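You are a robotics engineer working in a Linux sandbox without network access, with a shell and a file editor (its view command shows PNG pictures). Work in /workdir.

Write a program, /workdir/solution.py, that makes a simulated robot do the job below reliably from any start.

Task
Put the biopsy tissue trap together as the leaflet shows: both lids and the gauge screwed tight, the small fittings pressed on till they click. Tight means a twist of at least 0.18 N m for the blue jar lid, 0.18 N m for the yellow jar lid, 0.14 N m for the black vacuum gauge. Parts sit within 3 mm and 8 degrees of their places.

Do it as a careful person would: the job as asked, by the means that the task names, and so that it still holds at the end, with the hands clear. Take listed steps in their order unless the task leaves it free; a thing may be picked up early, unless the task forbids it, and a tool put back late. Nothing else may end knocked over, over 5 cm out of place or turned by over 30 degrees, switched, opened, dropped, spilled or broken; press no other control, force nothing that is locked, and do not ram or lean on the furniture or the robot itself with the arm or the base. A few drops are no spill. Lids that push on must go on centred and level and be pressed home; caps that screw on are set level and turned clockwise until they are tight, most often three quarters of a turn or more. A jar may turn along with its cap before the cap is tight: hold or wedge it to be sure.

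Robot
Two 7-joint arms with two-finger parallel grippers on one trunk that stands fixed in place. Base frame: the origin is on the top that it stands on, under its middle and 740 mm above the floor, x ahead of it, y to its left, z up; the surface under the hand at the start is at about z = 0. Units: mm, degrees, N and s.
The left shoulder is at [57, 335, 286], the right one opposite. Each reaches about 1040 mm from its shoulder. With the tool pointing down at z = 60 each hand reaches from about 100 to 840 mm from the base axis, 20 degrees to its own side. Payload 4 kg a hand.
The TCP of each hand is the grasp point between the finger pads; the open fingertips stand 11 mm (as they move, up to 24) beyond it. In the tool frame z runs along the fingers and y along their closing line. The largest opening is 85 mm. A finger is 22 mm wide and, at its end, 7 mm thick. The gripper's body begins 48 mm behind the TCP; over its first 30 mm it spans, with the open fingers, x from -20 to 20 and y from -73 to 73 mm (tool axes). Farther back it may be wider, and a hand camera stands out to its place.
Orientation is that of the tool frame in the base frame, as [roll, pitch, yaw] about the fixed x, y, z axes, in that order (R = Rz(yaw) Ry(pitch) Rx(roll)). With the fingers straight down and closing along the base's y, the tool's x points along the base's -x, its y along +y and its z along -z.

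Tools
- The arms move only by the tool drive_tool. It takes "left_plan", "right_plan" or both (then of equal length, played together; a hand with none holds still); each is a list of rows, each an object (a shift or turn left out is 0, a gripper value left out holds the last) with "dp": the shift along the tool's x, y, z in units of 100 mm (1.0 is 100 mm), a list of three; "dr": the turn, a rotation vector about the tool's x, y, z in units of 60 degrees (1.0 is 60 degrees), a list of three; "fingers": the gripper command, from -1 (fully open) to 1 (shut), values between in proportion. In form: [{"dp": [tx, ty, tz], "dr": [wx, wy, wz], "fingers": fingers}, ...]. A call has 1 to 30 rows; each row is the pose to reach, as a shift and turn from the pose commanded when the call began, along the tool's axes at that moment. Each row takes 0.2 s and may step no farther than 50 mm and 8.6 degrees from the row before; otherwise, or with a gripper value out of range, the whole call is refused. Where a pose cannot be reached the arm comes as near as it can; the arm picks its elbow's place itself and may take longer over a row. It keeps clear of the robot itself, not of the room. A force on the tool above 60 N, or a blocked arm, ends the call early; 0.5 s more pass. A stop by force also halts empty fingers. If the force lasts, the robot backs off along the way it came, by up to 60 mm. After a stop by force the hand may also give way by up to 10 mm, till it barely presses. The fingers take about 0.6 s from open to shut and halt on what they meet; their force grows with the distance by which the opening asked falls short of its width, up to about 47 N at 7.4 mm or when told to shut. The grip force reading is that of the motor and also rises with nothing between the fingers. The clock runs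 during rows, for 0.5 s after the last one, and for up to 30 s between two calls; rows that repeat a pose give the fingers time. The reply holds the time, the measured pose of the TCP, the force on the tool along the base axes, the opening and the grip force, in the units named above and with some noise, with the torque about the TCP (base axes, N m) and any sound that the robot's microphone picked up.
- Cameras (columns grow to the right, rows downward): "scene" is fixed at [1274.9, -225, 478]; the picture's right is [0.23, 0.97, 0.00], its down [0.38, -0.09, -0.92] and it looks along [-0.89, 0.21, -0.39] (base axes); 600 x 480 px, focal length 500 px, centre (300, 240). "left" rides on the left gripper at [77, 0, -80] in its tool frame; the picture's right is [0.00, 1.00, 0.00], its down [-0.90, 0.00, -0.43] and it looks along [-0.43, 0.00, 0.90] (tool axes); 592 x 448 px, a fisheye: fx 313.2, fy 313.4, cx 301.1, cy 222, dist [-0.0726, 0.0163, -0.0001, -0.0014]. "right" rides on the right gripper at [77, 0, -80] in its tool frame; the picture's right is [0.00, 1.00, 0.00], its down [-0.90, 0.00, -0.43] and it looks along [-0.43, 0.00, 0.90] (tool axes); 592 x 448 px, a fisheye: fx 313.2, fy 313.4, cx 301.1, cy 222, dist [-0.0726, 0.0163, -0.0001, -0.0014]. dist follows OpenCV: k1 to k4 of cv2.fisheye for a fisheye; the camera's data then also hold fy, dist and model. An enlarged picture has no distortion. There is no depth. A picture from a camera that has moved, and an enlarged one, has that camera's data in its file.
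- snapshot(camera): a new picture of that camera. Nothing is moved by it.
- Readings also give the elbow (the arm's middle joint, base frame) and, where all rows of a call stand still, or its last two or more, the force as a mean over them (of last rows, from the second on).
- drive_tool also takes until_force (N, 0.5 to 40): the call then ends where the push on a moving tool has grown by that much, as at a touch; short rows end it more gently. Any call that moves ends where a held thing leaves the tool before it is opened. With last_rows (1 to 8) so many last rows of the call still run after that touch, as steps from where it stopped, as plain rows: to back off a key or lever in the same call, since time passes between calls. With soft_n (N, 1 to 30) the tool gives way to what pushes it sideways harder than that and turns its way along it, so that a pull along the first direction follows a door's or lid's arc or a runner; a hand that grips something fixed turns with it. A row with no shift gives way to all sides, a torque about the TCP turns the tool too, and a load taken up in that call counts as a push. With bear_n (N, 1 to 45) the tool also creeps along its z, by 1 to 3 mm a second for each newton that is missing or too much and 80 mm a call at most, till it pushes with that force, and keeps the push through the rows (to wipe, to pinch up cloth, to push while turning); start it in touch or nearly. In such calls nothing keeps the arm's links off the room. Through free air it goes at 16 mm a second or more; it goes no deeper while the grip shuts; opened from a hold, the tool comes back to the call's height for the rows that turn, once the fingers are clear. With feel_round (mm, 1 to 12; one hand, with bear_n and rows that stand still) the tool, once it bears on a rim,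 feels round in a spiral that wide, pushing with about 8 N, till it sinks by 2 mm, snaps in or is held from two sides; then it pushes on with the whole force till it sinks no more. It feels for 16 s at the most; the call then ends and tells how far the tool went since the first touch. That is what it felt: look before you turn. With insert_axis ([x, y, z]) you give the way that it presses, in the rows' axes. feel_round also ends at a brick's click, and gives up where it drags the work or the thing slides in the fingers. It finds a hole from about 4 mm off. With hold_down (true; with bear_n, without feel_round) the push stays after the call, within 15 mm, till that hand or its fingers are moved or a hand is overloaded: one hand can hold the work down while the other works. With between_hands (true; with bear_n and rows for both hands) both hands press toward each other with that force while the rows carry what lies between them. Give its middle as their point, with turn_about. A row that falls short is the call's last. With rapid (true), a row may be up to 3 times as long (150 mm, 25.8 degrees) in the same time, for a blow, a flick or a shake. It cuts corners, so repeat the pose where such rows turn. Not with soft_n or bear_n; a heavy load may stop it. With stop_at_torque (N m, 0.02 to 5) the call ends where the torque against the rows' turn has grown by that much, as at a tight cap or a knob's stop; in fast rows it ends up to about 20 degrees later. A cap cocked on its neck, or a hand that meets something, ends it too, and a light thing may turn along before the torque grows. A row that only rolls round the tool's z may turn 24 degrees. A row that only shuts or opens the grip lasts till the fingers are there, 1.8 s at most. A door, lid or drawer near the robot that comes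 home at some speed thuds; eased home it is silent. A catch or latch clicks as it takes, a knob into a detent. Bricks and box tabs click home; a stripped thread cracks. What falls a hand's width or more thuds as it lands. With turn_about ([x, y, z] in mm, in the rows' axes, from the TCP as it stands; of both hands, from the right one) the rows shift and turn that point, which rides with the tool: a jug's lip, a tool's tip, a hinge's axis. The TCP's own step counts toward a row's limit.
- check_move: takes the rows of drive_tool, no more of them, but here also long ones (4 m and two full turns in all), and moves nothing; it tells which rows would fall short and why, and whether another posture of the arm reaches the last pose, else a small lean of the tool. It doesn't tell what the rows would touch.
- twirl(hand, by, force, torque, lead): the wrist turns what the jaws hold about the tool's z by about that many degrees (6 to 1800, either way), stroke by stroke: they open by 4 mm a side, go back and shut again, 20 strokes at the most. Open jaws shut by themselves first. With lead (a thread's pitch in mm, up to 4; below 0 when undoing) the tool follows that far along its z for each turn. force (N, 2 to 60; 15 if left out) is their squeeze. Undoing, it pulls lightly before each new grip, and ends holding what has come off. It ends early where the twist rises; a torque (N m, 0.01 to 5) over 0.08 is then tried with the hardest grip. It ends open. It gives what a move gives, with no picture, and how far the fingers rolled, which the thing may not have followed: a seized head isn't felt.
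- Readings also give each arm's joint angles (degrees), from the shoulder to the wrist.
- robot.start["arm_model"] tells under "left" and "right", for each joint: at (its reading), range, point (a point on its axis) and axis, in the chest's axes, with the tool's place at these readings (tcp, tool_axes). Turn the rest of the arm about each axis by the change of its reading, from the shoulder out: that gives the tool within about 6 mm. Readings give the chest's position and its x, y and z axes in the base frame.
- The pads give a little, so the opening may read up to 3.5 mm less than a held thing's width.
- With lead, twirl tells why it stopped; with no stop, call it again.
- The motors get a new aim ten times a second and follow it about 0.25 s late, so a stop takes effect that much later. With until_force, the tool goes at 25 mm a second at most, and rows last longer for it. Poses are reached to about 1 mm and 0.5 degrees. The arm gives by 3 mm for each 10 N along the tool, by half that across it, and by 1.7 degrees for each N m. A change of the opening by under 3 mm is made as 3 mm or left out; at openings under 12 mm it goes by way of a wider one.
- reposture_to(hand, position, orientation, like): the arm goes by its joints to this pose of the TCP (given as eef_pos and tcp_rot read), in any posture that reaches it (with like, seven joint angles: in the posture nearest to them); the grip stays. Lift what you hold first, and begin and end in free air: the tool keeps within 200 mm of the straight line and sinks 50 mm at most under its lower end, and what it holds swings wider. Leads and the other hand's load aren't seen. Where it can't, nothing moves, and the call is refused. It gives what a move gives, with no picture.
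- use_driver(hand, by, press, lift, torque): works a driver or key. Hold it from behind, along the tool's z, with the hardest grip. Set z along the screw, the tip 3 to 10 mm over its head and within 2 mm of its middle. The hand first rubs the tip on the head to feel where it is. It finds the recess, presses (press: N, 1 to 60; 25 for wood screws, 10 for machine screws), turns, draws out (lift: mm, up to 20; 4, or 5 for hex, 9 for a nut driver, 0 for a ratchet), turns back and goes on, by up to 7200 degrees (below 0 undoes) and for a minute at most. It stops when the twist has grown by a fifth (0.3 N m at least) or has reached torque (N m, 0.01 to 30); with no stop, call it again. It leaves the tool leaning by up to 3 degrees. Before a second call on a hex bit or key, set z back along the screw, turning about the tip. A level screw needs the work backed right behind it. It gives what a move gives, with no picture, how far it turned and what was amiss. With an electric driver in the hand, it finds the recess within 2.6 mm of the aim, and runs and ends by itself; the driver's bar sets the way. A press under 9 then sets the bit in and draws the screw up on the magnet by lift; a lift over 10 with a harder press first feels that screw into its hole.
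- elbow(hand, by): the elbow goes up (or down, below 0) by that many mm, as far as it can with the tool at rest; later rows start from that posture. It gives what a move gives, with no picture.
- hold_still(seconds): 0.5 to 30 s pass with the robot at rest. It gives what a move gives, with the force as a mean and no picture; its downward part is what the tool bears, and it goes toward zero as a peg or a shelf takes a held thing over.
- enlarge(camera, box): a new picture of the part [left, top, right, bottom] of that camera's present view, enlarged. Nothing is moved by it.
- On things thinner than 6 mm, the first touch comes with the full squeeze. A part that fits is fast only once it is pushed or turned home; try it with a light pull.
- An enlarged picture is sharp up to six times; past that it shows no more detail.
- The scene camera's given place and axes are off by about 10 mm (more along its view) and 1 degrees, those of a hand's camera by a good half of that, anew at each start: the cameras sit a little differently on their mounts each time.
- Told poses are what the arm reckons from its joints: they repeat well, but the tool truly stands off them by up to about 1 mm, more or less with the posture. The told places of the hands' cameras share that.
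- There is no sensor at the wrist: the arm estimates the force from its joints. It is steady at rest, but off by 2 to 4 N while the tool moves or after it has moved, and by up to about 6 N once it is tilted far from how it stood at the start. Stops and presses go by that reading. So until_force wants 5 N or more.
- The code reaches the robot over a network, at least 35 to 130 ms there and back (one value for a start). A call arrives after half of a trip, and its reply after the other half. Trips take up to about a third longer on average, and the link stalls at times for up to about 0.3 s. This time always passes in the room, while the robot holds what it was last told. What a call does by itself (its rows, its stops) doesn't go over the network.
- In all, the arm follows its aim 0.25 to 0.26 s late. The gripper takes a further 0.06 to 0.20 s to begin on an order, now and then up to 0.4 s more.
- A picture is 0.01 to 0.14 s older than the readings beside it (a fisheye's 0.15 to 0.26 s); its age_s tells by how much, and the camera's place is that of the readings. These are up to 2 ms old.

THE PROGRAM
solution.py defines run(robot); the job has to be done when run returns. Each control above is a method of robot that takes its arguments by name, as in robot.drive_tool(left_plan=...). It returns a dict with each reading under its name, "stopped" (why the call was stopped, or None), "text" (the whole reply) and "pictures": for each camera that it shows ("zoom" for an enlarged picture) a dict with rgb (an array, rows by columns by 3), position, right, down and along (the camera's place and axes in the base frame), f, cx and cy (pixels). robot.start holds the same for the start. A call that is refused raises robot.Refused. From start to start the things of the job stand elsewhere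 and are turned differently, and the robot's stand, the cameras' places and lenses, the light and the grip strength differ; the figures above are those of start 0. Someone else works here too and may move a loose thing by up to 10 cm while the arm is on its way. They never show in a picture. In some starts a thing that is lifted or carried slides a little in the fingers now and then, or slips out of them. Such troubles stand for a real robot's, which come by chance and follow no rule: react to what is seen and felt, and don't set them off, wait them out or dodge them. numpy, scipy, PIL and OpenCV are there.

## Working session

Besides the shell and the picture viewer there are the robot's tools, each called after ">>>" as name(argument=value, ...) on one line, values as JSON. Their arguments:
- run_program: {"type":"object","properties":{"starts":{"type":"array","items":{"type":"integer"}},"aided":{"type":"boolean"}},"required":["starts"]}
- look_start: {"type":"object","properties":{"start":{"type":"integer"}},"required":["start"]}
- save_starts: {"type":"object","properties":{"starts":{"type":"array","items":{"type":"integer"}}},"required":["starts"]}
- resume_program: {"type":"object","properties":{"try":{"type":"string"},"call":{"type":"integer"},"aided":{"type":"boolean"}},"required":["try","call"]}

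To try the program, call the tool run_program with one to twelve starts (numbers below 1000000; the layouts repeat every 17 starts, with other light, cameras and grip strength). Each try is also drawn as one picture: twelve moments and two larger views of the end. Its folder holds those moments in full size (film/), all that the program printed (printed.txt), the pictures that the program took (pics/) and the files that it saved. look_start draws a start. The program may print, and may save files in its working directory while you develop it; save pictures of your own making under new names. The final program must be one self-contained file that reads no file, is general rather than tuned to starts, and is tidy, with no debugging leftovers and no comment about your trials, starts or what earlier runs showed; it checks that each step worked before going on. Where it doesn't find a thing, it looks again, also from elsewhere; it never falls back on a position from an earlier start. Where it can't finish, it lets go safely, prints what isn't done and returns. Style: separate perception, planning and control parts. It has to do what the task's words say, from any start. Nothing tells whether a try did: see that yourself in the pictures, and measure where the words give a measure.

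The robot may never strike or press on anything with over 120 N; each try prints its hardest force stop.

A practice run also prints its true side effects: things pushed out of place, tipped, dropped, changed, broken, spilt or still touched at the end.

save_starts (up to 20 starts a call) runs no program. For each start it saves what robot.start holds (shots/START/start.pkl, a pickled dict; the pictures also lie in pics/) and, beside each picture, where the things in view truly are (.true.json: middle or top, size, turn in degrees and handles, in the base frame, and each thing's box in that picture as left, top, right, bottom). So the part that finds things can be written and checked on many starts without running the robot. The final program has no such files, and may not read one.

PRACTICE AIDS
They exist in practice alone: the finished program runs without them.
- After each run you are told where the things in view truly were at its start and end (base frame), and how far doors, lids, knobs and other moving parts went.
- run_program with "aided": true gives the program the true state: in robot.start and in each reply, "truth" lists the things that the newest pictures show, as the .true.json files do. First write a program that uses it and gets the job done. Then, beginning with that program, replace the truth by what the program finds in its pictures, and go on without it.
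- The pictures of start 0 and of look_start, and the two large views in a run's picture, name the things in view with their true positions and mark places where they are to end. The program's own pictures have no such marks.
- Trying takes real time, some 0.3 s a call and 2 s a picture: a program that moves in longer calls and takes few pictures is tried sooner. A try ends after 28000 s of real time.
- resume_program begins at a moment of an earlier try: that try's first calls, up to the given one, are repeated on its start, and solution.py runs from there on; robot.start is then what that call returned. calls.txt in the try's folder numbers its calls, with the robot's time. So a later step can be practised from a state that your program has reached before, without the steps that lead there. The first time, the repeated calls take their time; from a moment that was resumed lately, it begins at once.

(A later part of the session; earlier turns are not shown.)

>>> run_program(starts=[51,52,53,54,55,56,57,58], aided=true)

```text
start 51: the program ran to its end; ended at 1418 s after 820 calls; force stops 0; side effects: none; picture: runs/035_start51/film.png
truly, at the start (base frame, mm): trap stand middle [411.0, 15.0, 16.0], turned 124.0 degrees; collecting jar middle [578.0, -256.0, 39.0], turned 135.0 degrees; overflow jar middle [508.0, -185.0, 32.0], turned 135.0 degrees; green tissue basket middle [641.0, -194.0, 42.0], turned 135.0 degrees; white float cage middle [610.0, -71.0, 35.0], turned 42.0 degrees; orange float middle [231.0, 81.0, 18.0], turned 135.0 degrees; grey link pipe middle [275.0, 244.0, 24.0], turned -164.0 degrees; blue jar lid middle [706.0, -129.0, 20.0], turned 135.0 degrees; yellow jar lid middle [540.0, 121.0, 16.0], turned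 -150.0 degrees; purple check valve middle [220.0, 293.0, 13.0], turned -176.0 degrees; white air filter middle [171.0, 131.0, 22.0], turned 45.0 degrees; silver hose barb middle [318.0, 191.0, 20.0], turned 135.0 degrees; black vacuum gauge middle [269.0, 141.0, 17.0], turned 135.0 degrees; red regulator knob middle [221.0, 170.0, 13.0], turned 42.0 degrees; brass silencer middle [135.0, 78.0, 9.0], turned 25.0 degrees; trap leaflet middle [257.0, -212.0, 133.0], turned 139.0 degrees
truly, at the end (base frame, mm): trap stand middle [314.0, -46.0, 31.0], turned -121.0 degrees; collecting jar middle [384.0, -166.0, 26.0], turned -109.0 degrees; overflow jar middle [306.0, -104.0, 22.0], turned 168.0 degrees; green tissue basket middle [391.0, -168.0, 25.0], turned 76.0 degrees; white float cage middle [308.0, -98.0, 21.0], turned 177.0 degrees; grey link pipe middle [272.0, 247.0, 24.0], turned -164.0 degrees; blue jar lid middle [425.0, -179.0, 28.0], turned 75.0 degrees; yellow jar lid middle [314.0, -70.0, 23.0], turned -11.0 degrees; purple check valve middle [447.0, -186.0, 29.0], turned 62.0 degrees; white air filter middle [488.0, 163.0, 18.0], turned -136.0 degrees; silver hose barb middle [314.0, 193.0, 20.0], turned 135.0 degrees; black vacuum gauge middle [266.0, 143.0, 17.0], turned 135.0 degrees; red regulator knob middle [218.0, 172.0, 13.0], turned 41.0 degrees; brass silencer middle [135.0, 78.0, 9.0], turned 25.0 degrees; trap leaflet middle [251.0, -220.0, 133.0], turned 141.0 degrees; trap fittings tray middle [250.0, 202.0, 6.0], turned 134.0 degrees
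[290 505] REL blue lid end rel -98 left 0 jar 89 lid z [68.0, 99.0] tilt 0
Trouble: the right hand fell short of its goal.
   at call 327
[388 696] REL yellow lid end rel -161 left 0 jar -115 lid z [54.0, 85.0] tilt 0
Trouble: the air filter is not in its place.
   at call 494
[506 898] read_part air filter [447.4 156.6  18. ] [409.  112.1   6. ] err [-79.  -50.9  11.5] tilt 0.0/90
Trouble: the fingers shut to 29 mm on the air filter.
   at call 516
Trouble: the right hand fell short of its goal.
   at call 528
Trouble: the air filter slipped out of the fingers.
   at call 533
[542 961] read_part air filter [399.1  29.7 230.1] None 
[585 1018] read_part air filter None None 
[627 1085] read_part air filter None None 
Trouble: the air filter was not found.
   at call 627
[638 1119] read_part air filter [399.1  29.7 230.1] None 
[681 1177] read_part air filter None None 
[723 1242] read_part air filter None None 
Trouble: the air filter was not found.
   at call 723
[734 1274] read_part air filter [399.1  29.7 230.1] None 
[777 1331] read_part air filter None None 
[819 1395] read_part air filter None None 
Trouble: the air filter was not found.
   at call 819
[820 1418] END undone ['air filter', 'link pipe', 'vacuum gauge', 'hose barb', 'regulator knob', 'silencer'] real 1925

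start 52: the program ran to its end; ended at 1460 s after 859 calls; force stops 0; side effects: none; picture: runs/035_start52/film.png
truly, at the start (base frame, mm): trap stand middle [421.0, 12.0, 16.0], turned 126.0 degrees; collecting jar middle [585.0, -231.0, 39.0], turned 132.0 degrees; overflow jar middle [518.0, -157.0, 32.0], turned 132.0 degrees; green tissue basket middle [650.0, -173.0, 42.0], turned 132.0 degrees; white float cage middle [575.0, -108.0, 35.0], turned 52.0 degrees; orange float middle [231.0, 81.0, 18.0], turned 135.0 degrees; grey link pipe middle [283.0, 259.0, 24.0], turned 8.0 degrees; blue jar lid middle [719.0, -111.0, 20.0], turned 132.0 degrees; yellow jar lid middle [455.0, 151.0, 16.0], turned -145.0 degrees; purple check valve middle [171.0, 62.0, 9.0], turned -133.0 degrees; white air filter middle [188.0, 195.0, 22.0], turned 133.0 degrees; silver hose barb middle [318.0, 191.0, 20.0], turned 135.0 degrees; black vacuum gauge middle [269.0, 141.0, 17.0], turned 135.0 degrees; red regulator knob middle [226.0, 166.0, 13.0], turned -52.0 degrees; brass silencer middle [116.0, 94.0, 9.0], turned 93.0 degrees; trap leaflet middle [245.0, -195.0, 133.0], turned 132.0 degrees
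truly, at the end (base frame, mm): trap stand middle [422.0, 12.0, 16.0], turned 126.0 degrees; collecting jar middle [422.0, -39.0, 41.0], turned 60.0 degrees; overflow jar middle [373.0, 29.0, 34.0], turned -158.0 degrees; green tissue basket middle [423.0, -39.0, 48.0], turned 151.0 degrees; white float cage middle [373.0, 28.0, 41.0], turned -8.0 degrees; grey link pipe middle [398.0, -5.0, 133.0], turned 126.0 degrees; blue jar lid middle [422.0, -39.0, 84.0], turned 59.0 degrees; yellow jar lid middle [373.0, 29.0, 70.0], turned 134.0 degrees; purple check valve middle [422.0, -39.0, 107.0], turned -135.0 degrees; white air filter middle [373.0, 29.0, 100.0], turned 56.0 degrees; silver hose barb middle [504.0, -25.0, 38.0], turned 101.0 degrees; black vacuum gauge middle [476.0, 14.0, 35.0], turned 82.0 degrees; red regulator knob middle [441.0, 63.0, 31.0], turned 24.0 degrees; brass silencer middle [415.0, 100.0, 36.0], turned 76.0 degrees; trap leaflet middle [244.0, -195.0, 133.0], turned 131.0 degrees; trap fittings tray middle [255.0, 198.0, 6.0], turned 135.0 degrees
[294 506] REL blue lid end rel -1 left 1 jar 60 lid z [68.0, 99.0] tilt 0
[392 706] REL yellow lid end rel -69 left 7 jar -161 lid z [54.0, 85.0] tilt 0
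[859 1460] END undone [] real 1964

start 53: the program ran to its end; ended at 1446 s after 840 calls; force stops 0; side effects: none; picture: runs/035_start53/film.png
truly, at the start (base frame, mm): trap stand middle [436.0, 35.0, 16.0], turned -55.0 degrees; collecting jar middle [168.0, -154.0, 39.0], turned 45.0 degrees; overflow jar middle [239.0, -83.0, 32.0], turned 45.0 degrees; green tissue basket middle [231.0, -216.0, 42.0], turned 45.0 degrees; white float cage middle [341.0, -53.0, 31.0], turned 147.0 degrees; orange float middle [505.0, 194.0, 18.0], turned 45.0 degrees; grey link pipe middle [793.0, 120.0, 20.0], turned -113.0 degrees; blue jar lid middle [296.0, -281.0, 20.0], turned 45.0 degrees; yellow jar lid middle [575.0, -73.0, 16.0], turned 123.0 degrees; purple check valve middle [617.0, 266.0, 13.0], turned -93.0 degrees; white air filter middle [560.0, 340.0, 19.0], turned 168.0 degrees; silver hose barb middle [615.0, 106.0, 20.0], turned 45.0 degrees; black vacuum gauge middle [566.0, 156.0, 17.0], turned 45.0 degrees; red regulator knob middle [519.0, 291.0, 9.0], turned -138.0 degrees; brass silencer middle [589.0, 235.0, 13.0], turned 136.0 degrees; trap leaflet middle [287.0, 241.0, 133.0], turned 45.0 degrees
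truly, at the end (base frame, mm): trap stand middle [435.0, 34.0, 16.0], turned -55.0 degrees; collecting jar middle [436.0, 85.0, 41.0], turned -29.0 degrees; overflow jar middle [485.0, 17.0, 34.0], turned 4.0 degrees; green tissue basket middle [437.0, 85.0, 48.0], turned -27.0 degrees; white float cage middle [485.0, 17.0, 41.0], turned 110.0 degrees; grey link pipe middle [461.0, 51.0, 133.0], turned 126.0 degrees; blue jar lid middle [436.0, 85.0, 84.0], turned 146.0 degrees; yellow jar lid middle [485.0, 17.0, 70.0], turned -177.0 degrees; purple check valve middle [436.0, 85.0, 107.0], turned 155.0 degrees; white air filter middle [485.0, 17.0, 100.0], turned 151.0 degrees; silver hose barb middle [353.0, 72.0, 38.0], turned 4.0 degrees; black vacuum gauge middle [381.0, 33.0, 35.0], turned -59.0 degrees; red regulator knob middle [415.0, -17.0, 31.0], turned -93.0 degrees; brass silencer middle [441.0, -54.0, 36.0], turned -8.0 degrees; trap leaflet middle [287.0, 241.0, 133.0], turned 45.0 degrees; pink patient top middle [633.0, 503.0, 44.0], its own corners (two of the hem, then the upper outer ends) [[694.0, 575.0, 4.0], [639.0, 481.0, 2.0], [599.0, 650.0, 12.0], [725.0, 509.0, 1.0]], the middle of its top edge [532.0, 447.0, 4.0], 12% lying open
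[282 511] REL blue lid end rel 176 left 0 jar -29 lid z [68.0, 99.0] tilt 0
[372 695] REL yellow lid end rel 178 left 0 jar 4 lid z [54.0, 85.0] tilt 0
Trouble: the silencer is not in its place.
   at call 720
[730 1269] read_part silencer [583.7 238.5   4. ] [597.5 224.6  14.1] err [ 0.8  0.5 -0.4] tilt 96.1/96
Trouble: the silencer is not in its place.
   at call 756
[766 1324] read_part silencer [561.1 218.8   4. ] [556.3 198.8  14.1] err [-0.2  1.2 -0.4] tilt 96.1/96
Trouble: the silencer is not in its place.
   at call 774
[784 1352] read_part silencer [561.2 218.7   4. ] [556.5 198.7  14.1] err [ 0.   1.2 -0.4] tilt 96.1/96
[840 1446] END undone [] real 1968

start 54: the program ran to its end; ended at 1428 s after 826 calls; force stops 0; side effects: none; picture: runs/035_start54/film.png
truly, at the start (base frame, mm): trap stand middle [488.0, 53.0, 16.0], turned -131.0 degrees; collecting jar middle [578.0, -256.0, 39.0], turned 135.0 degrees; overflow jar middle [508.0, -185.0, 32.0], turned 135.0 degrees; green tissue basket middle [641.0, -194.0, 42.0], turned 135.0 degrees; white float cage middle [571.0, -95.0, 35.0], turned 9.0 degrees; orange float middle [231.0, 81.0, 18.0], turned 135.0 degrees; grey link pipe middle [338.0, 292.0, 23.0], turned 30.0 degrees; blue jar lid middle [706.0, -129.0, 20.0], turned 135.0 degrees; yellow jar lid middle [629.0, -25.0, 20.0], turned -19.0 degrees; purple check valve middle [315.0, 363.0, 9.0], turned 41.0 degrees; white air filter middle [268.0, 303.0, 22.0], turned -83.0 degrees; silver hose barb middle [318.0, 191.0, 20.0], turned 135.0 degrees; black vacuum gauge middle [269.0, 141.0, 17.0], turned 135.0 degrees; red regulator knob middle [160.0, 73.0, 9.0], turned -20.0 degrees; brass silencer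 middle [225.0, 187.0, 13.0], turned 57.0 degrees; trap leaflet middle [250.0, -187.0, 133.0], turned 134.0 degrees
truly, at the end (base frame, mm): trap stand middle [489.0, 53.0, 16.0], turned -131.0 degrees; collecting jar middle [540.0, 65.0, 41.0], turned 160.0 degrees; overflow jar middle [485.0, 2.0, 34.0], turned -156.0 degrees; green tissue basket middle [540.0, 64.0, 48.0], turned -106.0 degrees; white float cage middle [485.0, 2.0, 41.0], turned 99.0 degrees; grey link pipe middle [512.0, 33.0, 133.0], turned 49.0 degrees; blue jar lid middle [540.0, 65.0, 84.0], turned -148.0 degrees; yellow jar lid middle [485.0, 2.0, 70.0], turned -120.0 degrees; purple check valve middle [540.0, 65.0, 107.0], turned 88.0 degrees; white air filter middle [485.0, 2.0, 100.0], turned -119.0 degrees; silver hose barb middle [505.0, 143.0, 38.0], turned -156.0 degrees; black vacuum gauge middle [474.0, 106.0, 35.0], turned 136.0 degrees; red regulator knob middle [435.0, 61.0, 31.0], turned 29.0 degrees; brass silencer middle [405.0, 26.0, 36.0], turned 62.0 degrees; trap leaflet middle [250.0, -187.0, 133.0], turned 134.0 degrees; trap fittings tray middle [255.0, 198.0, 6.0], turned 135.0 degrees
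[300 534] REL blue lid end rel 52 left 0 jar 160 lid z [68.0, 99.0] tilt 0
[388 714] REL yellow lid end rel 36 left 0 jar -156 lid z [54.0, 85.0] tilt 0
[826 1428] END undone [] real 2059

start 55: the program ran to its end; ended at 1438 s after 832 calls; force stops 0; side effects: none; picture: runs/035_start55/film.png
truly, at the start (base frame, mm): trap stand middle [468.0, 57.0, 16.0], turned 14.0 degrees; collecting jar middle [590.0, -237.0, 39.0], turned 133.0 degrees; overflow jar middle [521.0, -165.0, 32.0], turned 133.0 degrees; green tissue basket middle [654.0, -177.0, 42.0], turned 133.0 degrees; white float cage middle [585.0, -104.0, 35.0], turned 133.0 degrees; orange float middle [228.0, 87.0, 18.0], turned 134.0 degrees; grey link pipe middle [348.0, 301.0, 23.0], turned -91.0 degrees; blue jar lid middle [721.0, -114.0, 20.0], turned 133.0 degrees; yellow jar lid middle [640.0, -77.0, 20.0], turned 28.0 degrees; purple check valve middle [296.0, 321.0, 13.0], turned -85.0 degrees; white air filter middle [126.0, 80.0, 18.0], turned 120.0 degrees; silver hose barb middle [318.0, 195.0, 20.0], turned 134.0 degrees; black vacuum gauge middle [268.0, 147.0, 17.0], turned 134.0 degrees; red regulator knob middle [48.0, 154.0, 9.0], turned 36.0 degrees; brass silencer middle [244.0, 310.0, 13.0], turned 174.0 degrees; trap fittings tray middle [255.0, 204.0, 6.0], turned 134.0 degrees
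truly, at the end (base frame, mm): trap stand middle [468.0, 57.0, 16.0], turned 14.0 degrees; collecting jar middle [420.0, 76.0, 41.0], turned 68.0 degrees; overflow jar middle [502.0, 96.0, 34.0], turned 176.0 degrees; green tissue basket middle [421.0, 76.0, 48.0], turned -98.0 degrees; white float cage middle [503.0, 97.0, 41.0], turned -95.0 degrees; grey link pipe middle [461.0, 86.0, 133.0], turned -166.0 degrees; blue jar lid middle [420.0, 76.0, 84.0], turned 0.0 degrees; yellow jar lid middle [502.0, 96.0, 70.0], turned 172.0 degrees; purple check valve middle [420.0, 76.0, 107.0], turned 114.0 degrees; white air filter middle [502.0, 96.0, 100.0], turned -137.0 degrees; silver hose barb middle [404.0, -7.0, 38.0], turned 161.0 degrees; black vacuum gauge middle [450.0, 5.0, 35.0], turned 99.0 degrees; red regulator knob middle [509.0, 19.0, 31.0], turned 9.0 degrees; brass silencer middle [553.0, 31.0, 36.0], turned -45.0 degrees; trap leaflet middle [291.0, -240.0, 133.0], turned 141.0 degrees; trap fittings tray middle [255.0, 204.0, 6.0], turned 134.0 degrees
[298 530] REL blue lid end rel -69 left -1 jar 69 lid z [68.0, 99.0] tilt 0
[387 729] REL yellow lid end rel -4 left 8 jar 176 lid z [54.0, 85.0] tilt 0
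Trouble: the right hand fell short of its goal.
   at call 528
Trouble: the right hand fell short of its goal.
   at call 533
Trouble: the right hand fell short of its goal.
   at call 800
[832 1438] END undone [] real 1991

start 56: the program ran to its end; ended at 1390 s after 838 calls; force stops 0; side effects: none; picture: runs/035_start56/film.png
truly, at the start (base frame, mm): trap stand middle [490.0, 30.0, 16.0], turned 43.0 degrees; collecting jar middle [578.0, -256.0, 39.0], turned 135.0 degrees; overflow jar middle [508.0, -185.0, 32.0], turned 135.0 degrees; green tissue basket middle [641.0, -194.0, 42.0], turned 135.0 degrees; white float cage middle [570.0, -123.0, 35.0], turned 135.0 degrees; orange float middle [265.0, 95.0, 18.0], turned 133.0 degrees; grey link pipe middle [291.0, 331.0, 23.0], turned -19.0 degrees; blue jar lid middle [706.0, -129.0, 20.0], turned 135.0 degrees; yellow jar lid middle [646.0, -78.0, 20.0], turned -170.0 degrees; purple check valve middle [169.0, 182.0, 13.0], turned -88.0 degrees; white air filter middle [319.0, 245.0, 22.0], turned 146.0 degrees; silver hose barb middle [358.0, 202.0, 20.0], turned 133.0 degrees; black vacuum gauge middle [306.0, 154.0, 17.0], turned 133.0 degrees; red regulator knob middle [119.0, 136.0, 9.0], turned 58.0 degrees; brass silencer middle [212.0, 255.0, 13.0], turned -112.0 degrees; trap leaflet middle [258.0, -203.0, 133.0], turned 129.0 degrees
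truly, at the end (base frame, mm): trap stand middle [490.0, 30.0, 16.0], turned 43.0 degrees; collecting jar middle [439.0, 23.0, 41.0], turned -180.0 degrees; overflow jar middle [500.0, 81.0, 34.0], turned 114.0 degrees; green tissue basket middle [439.0, 23.0, 48.0], turned -163.0 degrees; white float cage middle [501.0, 81.0, 41.0], turned 105.0 degrees; grey link pipe middle [469.0, 52.0, 133.0], turned 43.0 degrees; blue jar lid middle [439.0, 23.0, 84.0], turned -8.0 degrees; yellow jar lid middle [500.0, 81.0, 70.0], turned -16.0 degrees; purple check valve middle [439.0, 23.0, 107.0], turned -59.0 degrees; white air filter middle [500.0, 81.0, 100.0], turned -141.0 degrees; silver hose barb middle [464.0, -57.0, 38.0], turned -165.0 degrees; black vacuum gauge middle [499.0, -24.0, 35.0], turned 128.0 degrees; red regulator knob middle [543.0, 17.0, 31.0], turned 22.0 degrees; brass silencer middle [577.0, 49.0, 36.0], turned -43.0 degrees; trap leaflet middle [258.0, -203.0, 133.0], turned 129.0 degrees; trap fittings tray middle [294.0, 211.0, 6.0], turned 133.0 degrees
[305 515] REL blue lid end rel 172 left 1 jar -180 lid z [68.0, 99.0] tilt 0
[400 696] REL yellow lid end rel -131 left 0 jar 115 lid z [54.0, 85.0] tilt 0
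Trouble: the silencer is not in its place.
   at call 750
[760 1258] read_part silencer [209.1 249.5   4. ] [215.  269.3  14.1] err [-0.4  0.1 -0.4] tilt 96.1/96
[838 1390] END undone [] real 2043

start 57: the program ran to its end; ended at 1412 s after 818 calls; force stops 0; side effects: none; picture: runs/035_start57/film.png
truly, at the start (base frame, mm): trap stand middle [476.0, 70.0, 16.0], turned 136.0 degrees; collecting jar middle [578.0, -256.0, 39.0], turned 135.0 degrees; overflow jar middle [508.0, -185.0, 32.0], turned 135.0 degrees; green tissue basket middle [641.0, -194.0, 42.0], turned 135.0 degrees; white float cage middle [533.0, -107.0, 35.0], turned 96.0 degrees; orange float middle [231.0, 81.0, 18.0], turned 135.0 degrees; grey link pipe middle [365.0, 305.0, 23.0], turned 98.0 degrees; blue jar lid middle [706.0, -129.0, 20.0], turned 135.0 degrees; yellow jar lid middle [646.0, -57.0, 20.0], turned -158.0 degrees; purple check valve middle [265.0, 267.0, 13.0], turned -23.0 degrees; white air filter middle [150.0, 189.0, 22.0], turned 149.0 degrees; silver hose barb middle [318.0, 191.0, 20.0], turned 135.0 degrees; black vacuum gauge middle [269.0, 141.0, 17.0], turned 135.0 degrees; red regulator knob middle [109.0, 106.0, 9.0], turned 109.0 degrees; brass silencer middle [247.0, 195.0, 13.0], turned 93.0 degrees; trap leaflet middle [297.0, -247.0, 133.0], turned 127.0 degrees
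truly, at the end (base frame, mm): trap stand middle [476.0, 69.0, 16.0], turned 136.0 degrees; collecting jar middle [486.0, 18.0, 41.0], turned -118.0 degrees; overflow jar middle [425.0, 78.0, 34.0], turned -111.0 degrees; green tissue basket middle [486.0, 19.0, 48.0], turned -106.0 degrees; white float cage middle [425.0, 79.0, 41.0], turned -139.0 degrees; grey link pipe middle [456.0, 48.0, 133.0], turned 136.0 degrees; blue jar lid middle [486.0, 18.0, 84.0], turned -8.0 degrees; yellow jar lid middle [425.0, 78.0, 70.0], turned 116.0 degrees; purple check valve middle [486.0, 18.0, 107.0], turned 126.0 degrees; white air filter middle [425.0, 78.0, 100.0], turned -3.0 degrees; silver hose barb middle [564.0, 48.0, 38.0], turned 111.0 degrees; black vacuum gauge middle [530.0, 82.0, 35.0], turned 143.0 degrees; red regulator knob middle [487.0, 123.0, 31.0], turned 145.0 degrees; brass silencer middle [454.0, 155.0, 36.0], turned 56.0 degrees; trap leaflet middle [299.0, -250.0, 133.0], turned 128.0 degrees; trap fittings tray middle [255.0, 198.0, 6.0], turned 135.0 degrees
[294 526] REL blue lid end rel 110 left 0 jar -118 lid z [68.0, 99.0] tilt 0
[383 703] REL yellow lid end rel -133 left 0 jar -111 lid z [54.0, 85.0] tilt 0
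Trouble: the right hand fell short of its goal.
   at call 488
Trouble: the right hand fell short of its goal.
   at call 527
Trouble: the right hand fell short of its goal.
   at call 532
[818 1412] END undone [] real 2074

start 58: the program ran to its end; ended at 970 s after 554 calls; force stops 0; side effects: none; picture: runs/035_start58/film.png
truly, at the start (base frame, mm): trap stand middle [441.0, 40.0, 16.0], turned -33.0 degrees; collecting jar middle [564.0, -248.0, 39.0], turned 130.0 degrees; overflow jar middle [500.0, -171.0, 32.0], turned 130.0 degrees; green tissue basket middle [631.0, -192.0, 42.0], turned 130.0 degrees; white float cage middle [543.0, -100.0, 35.0], turned 21.0 degrees; orange float middle [241.0, 93.0, 18.0], turned 137.0 degrees; grey link pipe middle [287.0, 368.0, 23.0], turned -76.0 degrees; blue jar lid middle [702.0, -133.0, 20.0], turned 130.0 degrees; yellow jar lid middle [638.0, -56.0, 20.0], turned 130.0 degrees; purple check valve middle [140.0, 98.0, 9.0], turned -129.0 degrees; white air filter middle [115.0, 172.0, 22.0], turned -92.0 degrees; silver hose barb middle [325.0, 207.0, 20.0], turned 137.0 degrees; black vacuum gauge middle [277.0, 156.0, 17.0], turned 137.0 degrees; red regulator knob middle [161.0, 222.0, 13.0], turned -56.0 degrees; brass silencer middle [224.0, 208.0, 13.0], turned 15.0 degrees; trap leaflet middle [236.0, -176.0, 133.0], turned 134.0 degrees
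truly, at the end (base frame, mm): trap stand middle [441.0, 40.0, 16.0], turned -33.0 degrees; collecting jar middle [423.0, 89.0, 41.0], turned 170.0 degrees; overflow jar middle [494.0, 43.0, 34.0], turned 56.0 degrees; green tissue basket middle [423.0, 89.0, 48.0], turned -144.0 degrees; white float cage middle [493.0, 43.0, 41.0], turned 125.0 degrees; grey link pipe middle [287.0, 368.0, 23.0], turned -76.0 degrees; blue jar lid middle [423.0, 89.0, 84.0], turned -180.0 degrees; yellow jar lid middle [494.0, 43.0, 70.0], turned -44.0 degrees; purple check valve middle [423.0, 89.0, 107.0], turned -174.0 degrees; white air filter middle [494.0, 43.0, 100.0], turned -3.0 degrees; silver hose barb middle [325.0, 207.0, 20.0], turned 137.0 degrees; black vacuum gauge middle [277.0, 156.0, 17.0], turned 137.0 degrees; red regulator knob middle [161.0, 222.0, 13.0], turned -56.0 degrees; brass silencer middle [225.0, 206.0, 13.0], turned -49.0 degrees; trap leaflet middle [236.0, -176.0, 133.0], turned 134.0 degrees; trap fittings tray middle [261.0, 212.0, 6.0], turned 137.0 degrees
[294 503] REL blue lid end rel 10 left 0 jar 170 lid z [68.0, 99.0] tilt 0
[384 681] REL yellow lid end rel -101 left -1 jar 56 lid z [54.0, 86.0] tilt 1
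Trouble: the right hand fell short of its goal.
   at call 537
Trouble: the right hand fell short of its goal.
   at call 539
Trouble: the right hand fell short of its goal.
   at call 541
Trouble: the right hand fell short of its goal.
   at call 543
Trouble: the right hand fell short of its goal.
   at call 545
Trouble: the right hand fell short of its goal.
   at call 547
Trouble: the right hand fell short of its goal.
   at call 549
[554 970] END undone ['link pipe', 'vacuum gauge', 'hose barb', 'regulator knob', 'silencer'] real 1259
```

```bash
cd /workdir && for s in 51 55 57 58; do echo "== $s"; grep -B4 "fell short" runs/035_start$s/log.txt | cut -c1-260 | head -24; done
```

```text
== 51
[325 566]     r 2 {'until_force': 12} [363.8  35.   89.6] F [ 0.1 -1.9 12.2] Mz 0.02 op 46.4 J [-13  99  11  44  24] E 621
[325 566] insert yellow lid True foot-seat [1.4 0.9 9.2] F [ 0.1 -1.9 12.2]
[326 568]     r 2  [363.7  34.9  89.9] F [ 0.1 -0.2 -0.7] Mz 0.2 op 65.9 J [-13  99  11  44  24] E 621
[327 569]     r 3  [363.1  33.8 121.3] F [ 0.7 -1.2 -0.3] Mz 0.01 op 65.9 J [-14  97  10  49  26] E 633
[327 569] TROUBLE the right hand fell short of its goal
--
[527 942] MOVED trap stand [1. 1. 0.]
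[527 942]     r 2  [402.3 118.   40.7] F [-0.9  0.5  0.4] Mz 0.5 op 31.4 J [-11  79  11  51  50] E 549
[528 944] MOVED trap stand [ 1. -3. 10.]
[528 944]     r 4  [405.4 115.   61.6] F [ 4.1 -1.6 -7.6] Mz 0.55 op 30.7 J [-12  78  11  53  51] E 558
[528 944] TROUBLE the right hand fell short of its goal
== 55
[525 960]     r 9  [347.1 242.7 142.1] F [-2.   1.2 -0.1] Mz 0.11 op 32.0 J [ 9 52 -8 75 29] E 534 head pan, tilt: [-6.9, 63.0]
[526 960] check_part link pipe True 0.79 moved [0.8 1.4 2.1] err [ 1.1  0.8 -1.5] tilt 1.4/3
[527 960] take link pipe right yaw 89 lean 1 op 32 None
[528 962]     r 9  [350.1 287.1 113.8] F [-1.7  2.4  1.2] Mz 0.16 op 32.0 J [ 9 36 -8 82 28] E 472 right hand out of reach, approached as far as the arm can: row 6 (row 6: the arm would meet the other arm; sho head pan, tilt: [-6.9, 63.0]
[528 962] TROUBLE the right hand fell short of its goal
--
[530 967]     r 8  [348.8 244.6 145.4] F [ 0.1 -0.2 -1.7] Mz 0.15 op 32.0 J [-18  51  16  76  18] E 529 head pan, tilt: [-6.9, 63.0]
[531 967] check_part link pipe True 0.79 moved [-0.2 -0.9  0.7] err [ 0.9  0.4 -0.7] tilt 2.5/3
[532 967] take link pipe right yaw 89 lean 3 op 32 None
[533 969]     r 9  [349.9 284.3 120.7] F [-0.9  0.3 -0.1] Mz 0.27 op 32.0 J [-17  33  16  85  19] E 466 right hand out of reach, approached as far as the arm can: row 5 (row 5: the arm would meet the other arm; sho head pan, tilt: [-6.9, 63.0]
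[533 969] TROUBLE the right hand fell short of its goal
--
[797 1383]     r 15  [261.5 301.7  70.3] F [-1.4  0.4 -1.6] Mz -0.03 op 17.6 J [-34  81   5  29 137] E 522 head pan, tilt: [-6.9, 63.0]
[798 1386]     elbow right [ 54.6  51.9 -11.6  82.  -30.7  31.6 163.6] [255.9, -64.1, 545.9] 
[799 1389]     r 13  [286.1 300.   56.8] F [-0.8  1.7 -1.5] Mz 0.17 op 17.6 J [-15  43 -38  79 126] E 386 head pan, tilt: [-6.9, 63.0]
[800 1390]     r 5  [291.6 301.1  62.2] F [-1.1  1.7 -2.2] Mz 0.16 op 17.6 J [-16  32 -39  88 117] E 348 the right upper arm leant on something, up to 43 N head pan, tilt: [-6.9, 63.0] hardest press of base, trunk or arm so far: 43 N
[800 1390] TROUBLE the right hand fell short of its goal
== 57
[486 884]     r 5 {'until_force': 6} [661.9 -89.1  33.5] F [-4.6 -3.4 -0.2] Mz -0.49 op 35.1 J [-31  39 -23  81 116] E 337 the right upper arm leant on something, up to 30 N head pan, tilt: [5.4, 60.6]
[487 885]     r 2  [663.2 -91.2  33.9] F [-4.3 -3.4  0.2] Mz -0.55 op 51.9 J [-31  38 -23  82 116] E 334 the right upper arm leant on something, up to 36 N head pan, tilt: [5.4, 60.6] hardest press of base, trunk or arm so far: 36 N
[488 887] MOVED trap leaflet [ 0. -1.  0.]
[488 887]     r 6  [ 669.6 -116.1   81.8] F [-2.4 -2.1 -0.4] Mz -0.29 op 51.9 J [-31  35 -23  88 113] E 355 the right upper arm leant on something, up to 36 N head pan, tilt: [5.4, 60.6] hardest press of base, trunk or arm so far: 36 N
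[488 887] TROUBLE the right hand fell short of its goal
--
[524 943]     r 13  [372.5 249.7 144.1] F [-2.4  0.4  0.5] Mz 0.16 op 32.0 J [-9 46  8 78 30] E 518 head pan, tilt: [5.4, 60.6] hardest press of base, trunk or arm so far: 36 N
[525 943] check_part link pipe True 0.70 moved [-2.1 -1.1  0.7] err [ 0.3  0.3 -1.1] tilt 2.5/3
[526 943] take link pipe right yaw 98 lean 2 op 32 None
[527 946]     r 9  [367.  284.2 124. ] F [-2.4  0.1  1.5] Mz 0.15 op 32.0 J [-8 32  9 84 30] E 469 right hand out of reach, approached as far as the arm can: row 5 (row 5: the arm would meet the other arm; sho head pan, tilt: [5.4, 60.6] hardest press of base,
[527 946] TROUBLE the right hand fell short of its goal
--
[529 950]     r 8  [371.7 248.7 144.7] F [-4.  -1.4  2. ] Mz -0.03 op 32.0 J [-22  46  19  79  28] E 511 head pan, tilt: [5.4, 60.6] hardest press of base, trunk or arm so far: 36 N
[530 950] check_part link pipe True 0.70 moved [ 0.5 -0.2 -1.4] err [ 0.8 -0.3 -2.5] tilt 1.9/3
[531 950] take link pipe right yaw 98 lean 2 op 32 None
[532 954]     r 9  [365.6 291.6 115.6] F [-2.4 -1.   0.8] Mz 0.09 op 32.0 J [-20  31  20  84  28] E 455 right hand out of reach, approached as far as the arm can: row 6 (row 6: the arm would meet the other arm; sho head pan, tilt: [5.4, 60.6] hardest press of 
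[532 954] TROUBLE the right hand fell short of its goal
== 58
[535 934]     r 3  [492.   42.1 176.3] F [ 0.3 -1.6 -1.1] Mz 0.04 op 0.0 J [ 16  71 -12  69   2] E 599
[535 934] ===== link pipe real 1233
[536 938]     r 10  [418.4 184.3 162.8] F [ 1.6 -0.3 -1. ] Mz -0.07 op 32.0 J [ 7 55 -6 75 17] E 554
[537 940]     r 10  [318.8 295.3 150.4] F [ 0.4 -1.6 -0.7] Mz -0.03 op 32.0 J [ 1 36 -1 84 30] E 495 right hand out of reach, approached as far as the arm can: row 7 (row 7: the arm would meet the other arm; sho
[537 940] TROUBLE the right hand fell short of its goal
[538 941]     r 3  [318.9 294.8 198.3] F [ 0.3 -1.2 -3.9] Mz -0.06 op 32.0 J [ 1 29 -1 92 30] E 498
[539 943]     r 8  [299.9 311.9 169.1] F [ 0.8 -1.4  0.5] Mz -0.01 op 32.0 J [ 1 29 -1 89 33] E 485 right hand out of reach, approached as far as the arm can: row 7 (row 7: the arm would meet the other arm; sho
[539 943] TROUBLE the right hand fell short of its goal
[540 944]     r 3  [299.9 311.1 208.9] F [ 0.9 -0.2 -0.8] Mz 0.09 op 32.0 J [ 1 21 -1 97 33] E 481
[541 946]     r 8  [300.7 311.6 170.3] F [ 1.3 -1.3 -0.4] Mz 0.08 op 32.0 J [ 0 29  0 89 33] E 484 right hand out of reach, approached as far as the arm can: row 7 (row 7: the arm would meet the other arm; sho
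[541 946] TROUBLE the right hand fell short of its goal
[542 947]     r 3  [300.5 310.8 209.2] F [ 1.5 -0.7 -0.4] Mz 0.02 op 32.0 J [ 0 21  0 97 33] E 481
[543 949]     r 8  [300.3 311.6 169.4] F [ 1.5 -1.  -0.1] Mz 0.04 op 32.0 J [ 3 30 -2 89 33] E 485 right hand out of reach, approached as far as the arm can: row 7 (row 7: the arm would meet the other arm; sho
[543 949] TROUBLE the right hand fell short of its goal
[544 950]     r 3  [300.3 311.4 208.2] F [ 1.7 -0.9  0.1] Mz -0.08 op 32.0 J [ 3 21 -2 97 33] E 482
[545 953]     r 8  [299.9 311.3 169.5] F [ 1.  -1.1 -0.4] Mz 0.01 op 32.0 J [ 3 30 -2 89 33] E 486 right hand out of reach, approached as far as the arm can: row 7 (row 7: the arm would meet the other arm; sho
[545 953] TROUBLE the right hand fell short of its goal
[546 954]     r 3  [299.7 310.8 209.4] F [ 1.4  0.1 -1.1] Mz 0.08 op 32.0 J [ 2 22 -2 96 33] E 484
[547 956]     r 8  [299.9 311.1 169.3] F [-0.1 -1.4 -0.3] Mz -0.01 op 32.0 J [ 2 30 -2 89 33] E 486 right hand out of reach, approached as far as the arm can: row 7 (row 7: the arm would meet the other arm; sho
[547 956] TROUBLE the right hand fell short of its goal
[548 957]     r 3  [300.5 311.2 208.6] F [ 1.3  0.4 -0.5] Mz -0.04 op 32.0 J [ 2 21 -2 97 33] E 482
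[549 959]     r 8  [300.6 311.9 169.6] F [ 0.5 -2.2  0. ] Mz 0.11 op 32.0 J [ 2 29 -2 89 33] E 485 right hand out of reach, approached as far as the arm can: row 7 (row 7: the arm would meet the other arm; sho
[549 959] TROUBLE the right hand fell short of its goal
```

```bash
cd /workdir && awk -F'[][ ]' '$2>=478 && $2<=536' runs/035_start51/log.txt | cut -c1-240
```

```text
[478 852] take air filter right yaw 45 lean 0 op 67.0 then 90
[479 857]     r 9  [171.3 133.   77. ] F [ 0.5  1.  -0.4] Mz 0.03 op 67.2 J [  4  98  -4  43 -28] E 616
[480 857] check_part air filter True 0.60 moved [-0.3 -0.5  0.1] err [-0.   0.9  0.1] tilt 90.0/90
[481 858]     r 2  [171.  132.1  77. ] F [-0.2  0.9 -0.3] Mz 0.1 op 67.2 J [  4  99  -4  43 -28] E 616
[482 860]     r 9 {'until_force': 10} [171.7 132.5  36.5] F [ 0.7  1.3 -0.4] Mz 0.07 op 67.2 J [  4 100  -4  38 -27] E 594
[483 862]     r 2  [170.8 132.2  36.8] F [ 0.7  0.7 -0.9] Mz 0.0 op 67.2 J [  4 100  -4  38 -28] E 595
[483 862] centre 1 [-0.2, 0.26, 0.38] rot [-0.1  0.1  0.1]
[484 863]     r 2  [170.8 131.8  36.5] F [1.  1.7 0.1] Mz 0.03 op 47.4 J [  4 101  -4  37 -27] E 597
[485 865]     r 4  [170.3 132.3  61.7] F [ 0.7  1.  -0.5] Mz -0.12 op 47.4 J [  4 100  -4  40 -28] E 609
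[486 869]     r 17  [464.4 138.9  63.2] F [ 0.1 -0.8 -1. ] Mz -0.08 op 47.4 J [ 4 65 -4 60 -2] E 528
[487 869] held air filter 0.65 foot [  0.3 -23.5  13.7] moved [ 0.1 -0.  -0.8] rot [ 1.7 12.7  0.2] err [0.6 1.2 0.9] tilt 91.7/92
[488 871]     r 4  [466.  141.5  37.2] F [0.  0.4 0.4] Mz 0.0 op 47.4 J [ 5 41 -3 84 -3] E 441
[489 872]     r 4 {'until_force': 6} [465.7 142.3  32.2] F [1.1 0.8 2.3] Mz 0.1 op 47.4 J [ 4 40 -4 83 -3] E 436
[490 873]     r 2  [465.8 142.2  30.5] F [ 0.3  1.1 -0.3] Mz 0.16 op 63.4 J [ 4 40 -4 83 -3] E 436
[491 874]     r 4  [468.4 145.2  73.5] F [ 0.8  1.  -0.1] Mz -0.05 op 63.4 J [ 4 36 -4 89 -3] E 449
[492 878]     r 13  [443.9 165.7 109. ] F [ 1.5  0.2 -1.3] Mz 0.09 op 56.0 J [ 13  49 -11  79 -52] E 507
[493 881]     r 11  [424.  180.1 126.9] F [ 0.5  1.  -1. ] Mz -0.01 op 56.0 J [ 23  59 -20  72 -88] E 537
[494 881] check_part air filter False 0.00 moved [0. 0. 0.] err [-24. -23.  -0.] tilt 90.0/90
[494 881] TROUBLE the air filter is not in its place
[495 883]     r 4  [422.7 180.2 200. ] F [ 1.2 -0.8 -1.2] Mz -0.09 op 56.0 J [ 24  52 -18  82 -90] E 557
[496 886]     r 11  [429.6 176.7 231.9] F [ 0.4  0.6 -0.6] Mz -0.09 op 85.1 J [ 14  47 -11  86 -48] E 564
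[497 889]     r 11  [437.9 172.4 262.1] F [ 1.2  0.4 -0.4] Mz -0.08 op 85.1 J [ 3 41 -2 90  4] E 567
[498 892]     r 11  [444.5 169.3 278.6] F [ 0.8  0.9 -0.9] Mz 0.05 op 85.1 J [-5 36  4 94 48] E 561
[502 895]     r 13  [452.6 162.3 279.5] F [ 0.2  0.4 -1.2] Mz 0.02 op 85.1 J [ 4 37 -3 95 -4] E 562
[503 898]     r 11  [460.1 157.  278.9] F [ 0.1 -0.4 -0.5] Mz -0.03 op 85.1 J [ 14  37 -10  95 -45] E 561
[506 898] read_part air filter [447.4 156.6  18. ] [409.  112.1   6. ] err [-79.  -50.9  11.5] tilt 0.0/90
[507 912]     r 13  [416.   94.9 207. ] F [ 0.7  0.3 -0.2] Mz 0.05 op 56.0 J [ 4 71 -2 71 -4] E 618
[508 914]     r 9  [389.5  58.3 138.6] F [ 0.6 -0.4 -0.6] Mz -0.07 op 56.0 J [-3 88  2 56 19] E 623
[509 914] check_part air filter True 0.41 moved [-0.6 -4.3 -0. ] err [-79.6 -55.2  11.5] tilt 0.0/90
[510 914] take air filter right yaw 120 lean 0 op 56 None
[511 920]     r 15  [408.1 107.6  89.5] F [ 1.2  0.2 -0.3] Mz 0.07 op 56.0 J [-16  78  14  56  58] E 572
[512 920] check_part air filter True 0.25 moved [-7.7  9.3  0. ] err [-87.3 -46.   11.5] tilt 0.0/90
[513 921]     r 2  [401.3 117.3  89.9] F [ 0.6 -0.4 -0.1] Mz -0.12 op 56.0 J [-16  78  14  57  57] E 571
[514 923]     r 10 {'until_force': 10} [401.2 117.   40.8] F [-0.4  0.  -0.6] Mz 0.18 op 56.0 J [-13  80  14  51  57] E 549
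[515 924]     r 2  [401.3 117.1  41.2] F [-0.4 -0.3 -0.4] Mz 0.17 op 56.0 J [-13  80  14  50  57] E 550
[515 924] centre 1 [0.59, 0.08, 0.34] rot [-0.1  0.  -0.1]
[516 926]     r 2  [399.2 116.8  41.1] F [-0.7 -1.6 -0.3] Mz 0.32 op 28.8 J [-14  80  14  50  58] E 550
[516 926] TROUBLE the fingers shut to 29 mm on the air filter
[517 927]     r 2  [400.9 117.   41. ] F [-0.1  0.4  0.1] Mz -0.04 op 41.3 J [-13  80  14  50  57] E 551
[518 930]     r 8  [401.4 116.7 200.8] F [0.7 0.  0. ] Mz -0.11 op 41.3 J [-16  70  11  71  60] E 608
[519 932]     r 9  [429.2  67.5 137.9] F [1.2 0.6 0. ] Mz 0.01 op 56.0 J [-16  80  12  60  64] E 602
[520 932] check_part air filter True 0.30 moved [ 3.9 -9.1 -0. ] err [-83.3 -55.1  11.5] tilt 0.0/90
[521 932] take air filter right yaw 110 lean 0 op 56 None
[522 936]     r 8  [404.3 108.1  89. ] F [0.  0.2 0. ] Mz 0.1 op 56.0 J [-13  79  11  56  50] E 576
[523 936] check_part air filter True 0.29 moved [-1.4 10.3  0. ] err [-84.7 -44.9  11.5] tilt 0.0/90
[524 937]     r 2  [403.  118.6  90. ] F [-0.5  1.   0.5] Mz 0.02 op 56.0 J [-13  78  11  56  49] E 573
[525 940]     r 10 {'until_force': 10} [403.7 118.2  41.3] F [ 0.7  1.  -0.4] Mz 0.08 op 56.0 J [-11  80  11  50  50] E 551
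[526 941]     r 2  [403.4 118.2  41.1] F [ 0.6  0.9 -0.5] Mz 0.1 op 56.0 J [-11  80  11  50  50] E 551
[526 941] centre 1 [0.11, 0.06, 0.24] rot [ 0.1 -0.2  0.2]
[527 942] MOVED trap stand [1. 1. 0.]
[527 942]     r 2  [402.3 118.   40.7] F [-0.9  0.5  0.4] Mz 0.5 op 31.4 J [-11  79  11  51  50] E 549
[528 944] MOVED trap stand [ 1. -3. 10.]
[528 944]     r 4  [405.4 115.   61.6] F [ 4.1 -1.6 -7.6] Mz 0.55 op 30.7 J [-12  78  11  53  51] E 558
[528 944] TROUBLE the right hand fell short of its goal
[529 946] MOVED trap stand [-38.  53.  71.]
[529 946]     r 7  [402.7 118.  205. ] F [ 0.8 -0.6 -8.9] Mz 0.05 op 28.2 J [-14  69   9  72  51] E 609
[530 949] MOVED trap stand [-82. -75. -21.]
[530 949] MOVED trap leaflet [ 0. -1.  0.]
[530 949]     r 15  [363.4  34.4 163. ] F [ 0.1  3.3 -3.1] Mz -0.04 op 28.2 J [-4 93  2 56 13] E 648
[532 949] held air filter 0.19 foot [-8.4  0.1 46.9] moved [-8.1 -0.1 12.2] rot [ -0.1 -13.1   0. ] err [-126.  -131.3  121. ] tilt 13.3/90
[532 949] check_stand False -0.02 [411.7  15.9  -0.9] yaw 124.0 moved [0. 0. 0.]
[533 952] MOVED trap stand [ 21. -37. -45.]
[533 952] MOVED trap leaflet [-6. -7.  0.]
[533 952] MOVED trap fittings tray [-5.  4.  0.]
[533 952]     r 11  [399.3  30.  264.8] F [-0.5  0.7 -1. ] Mz 0.01 op 0.0 J [-2 78  1 74 18] E 658 heard: thud stopped in row 7 (right hand): the held thing left the tool; the commanded pose is now the measured one
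[533 952] TROUBLE the air filter slipped out of the fingers
[534 955]     r 11  [398.1  41.6 278.3] F [ 1.  -0.5 -1. ] Mz -0.01 op 85.1 J [-10  75   5  77  45] E 657
```

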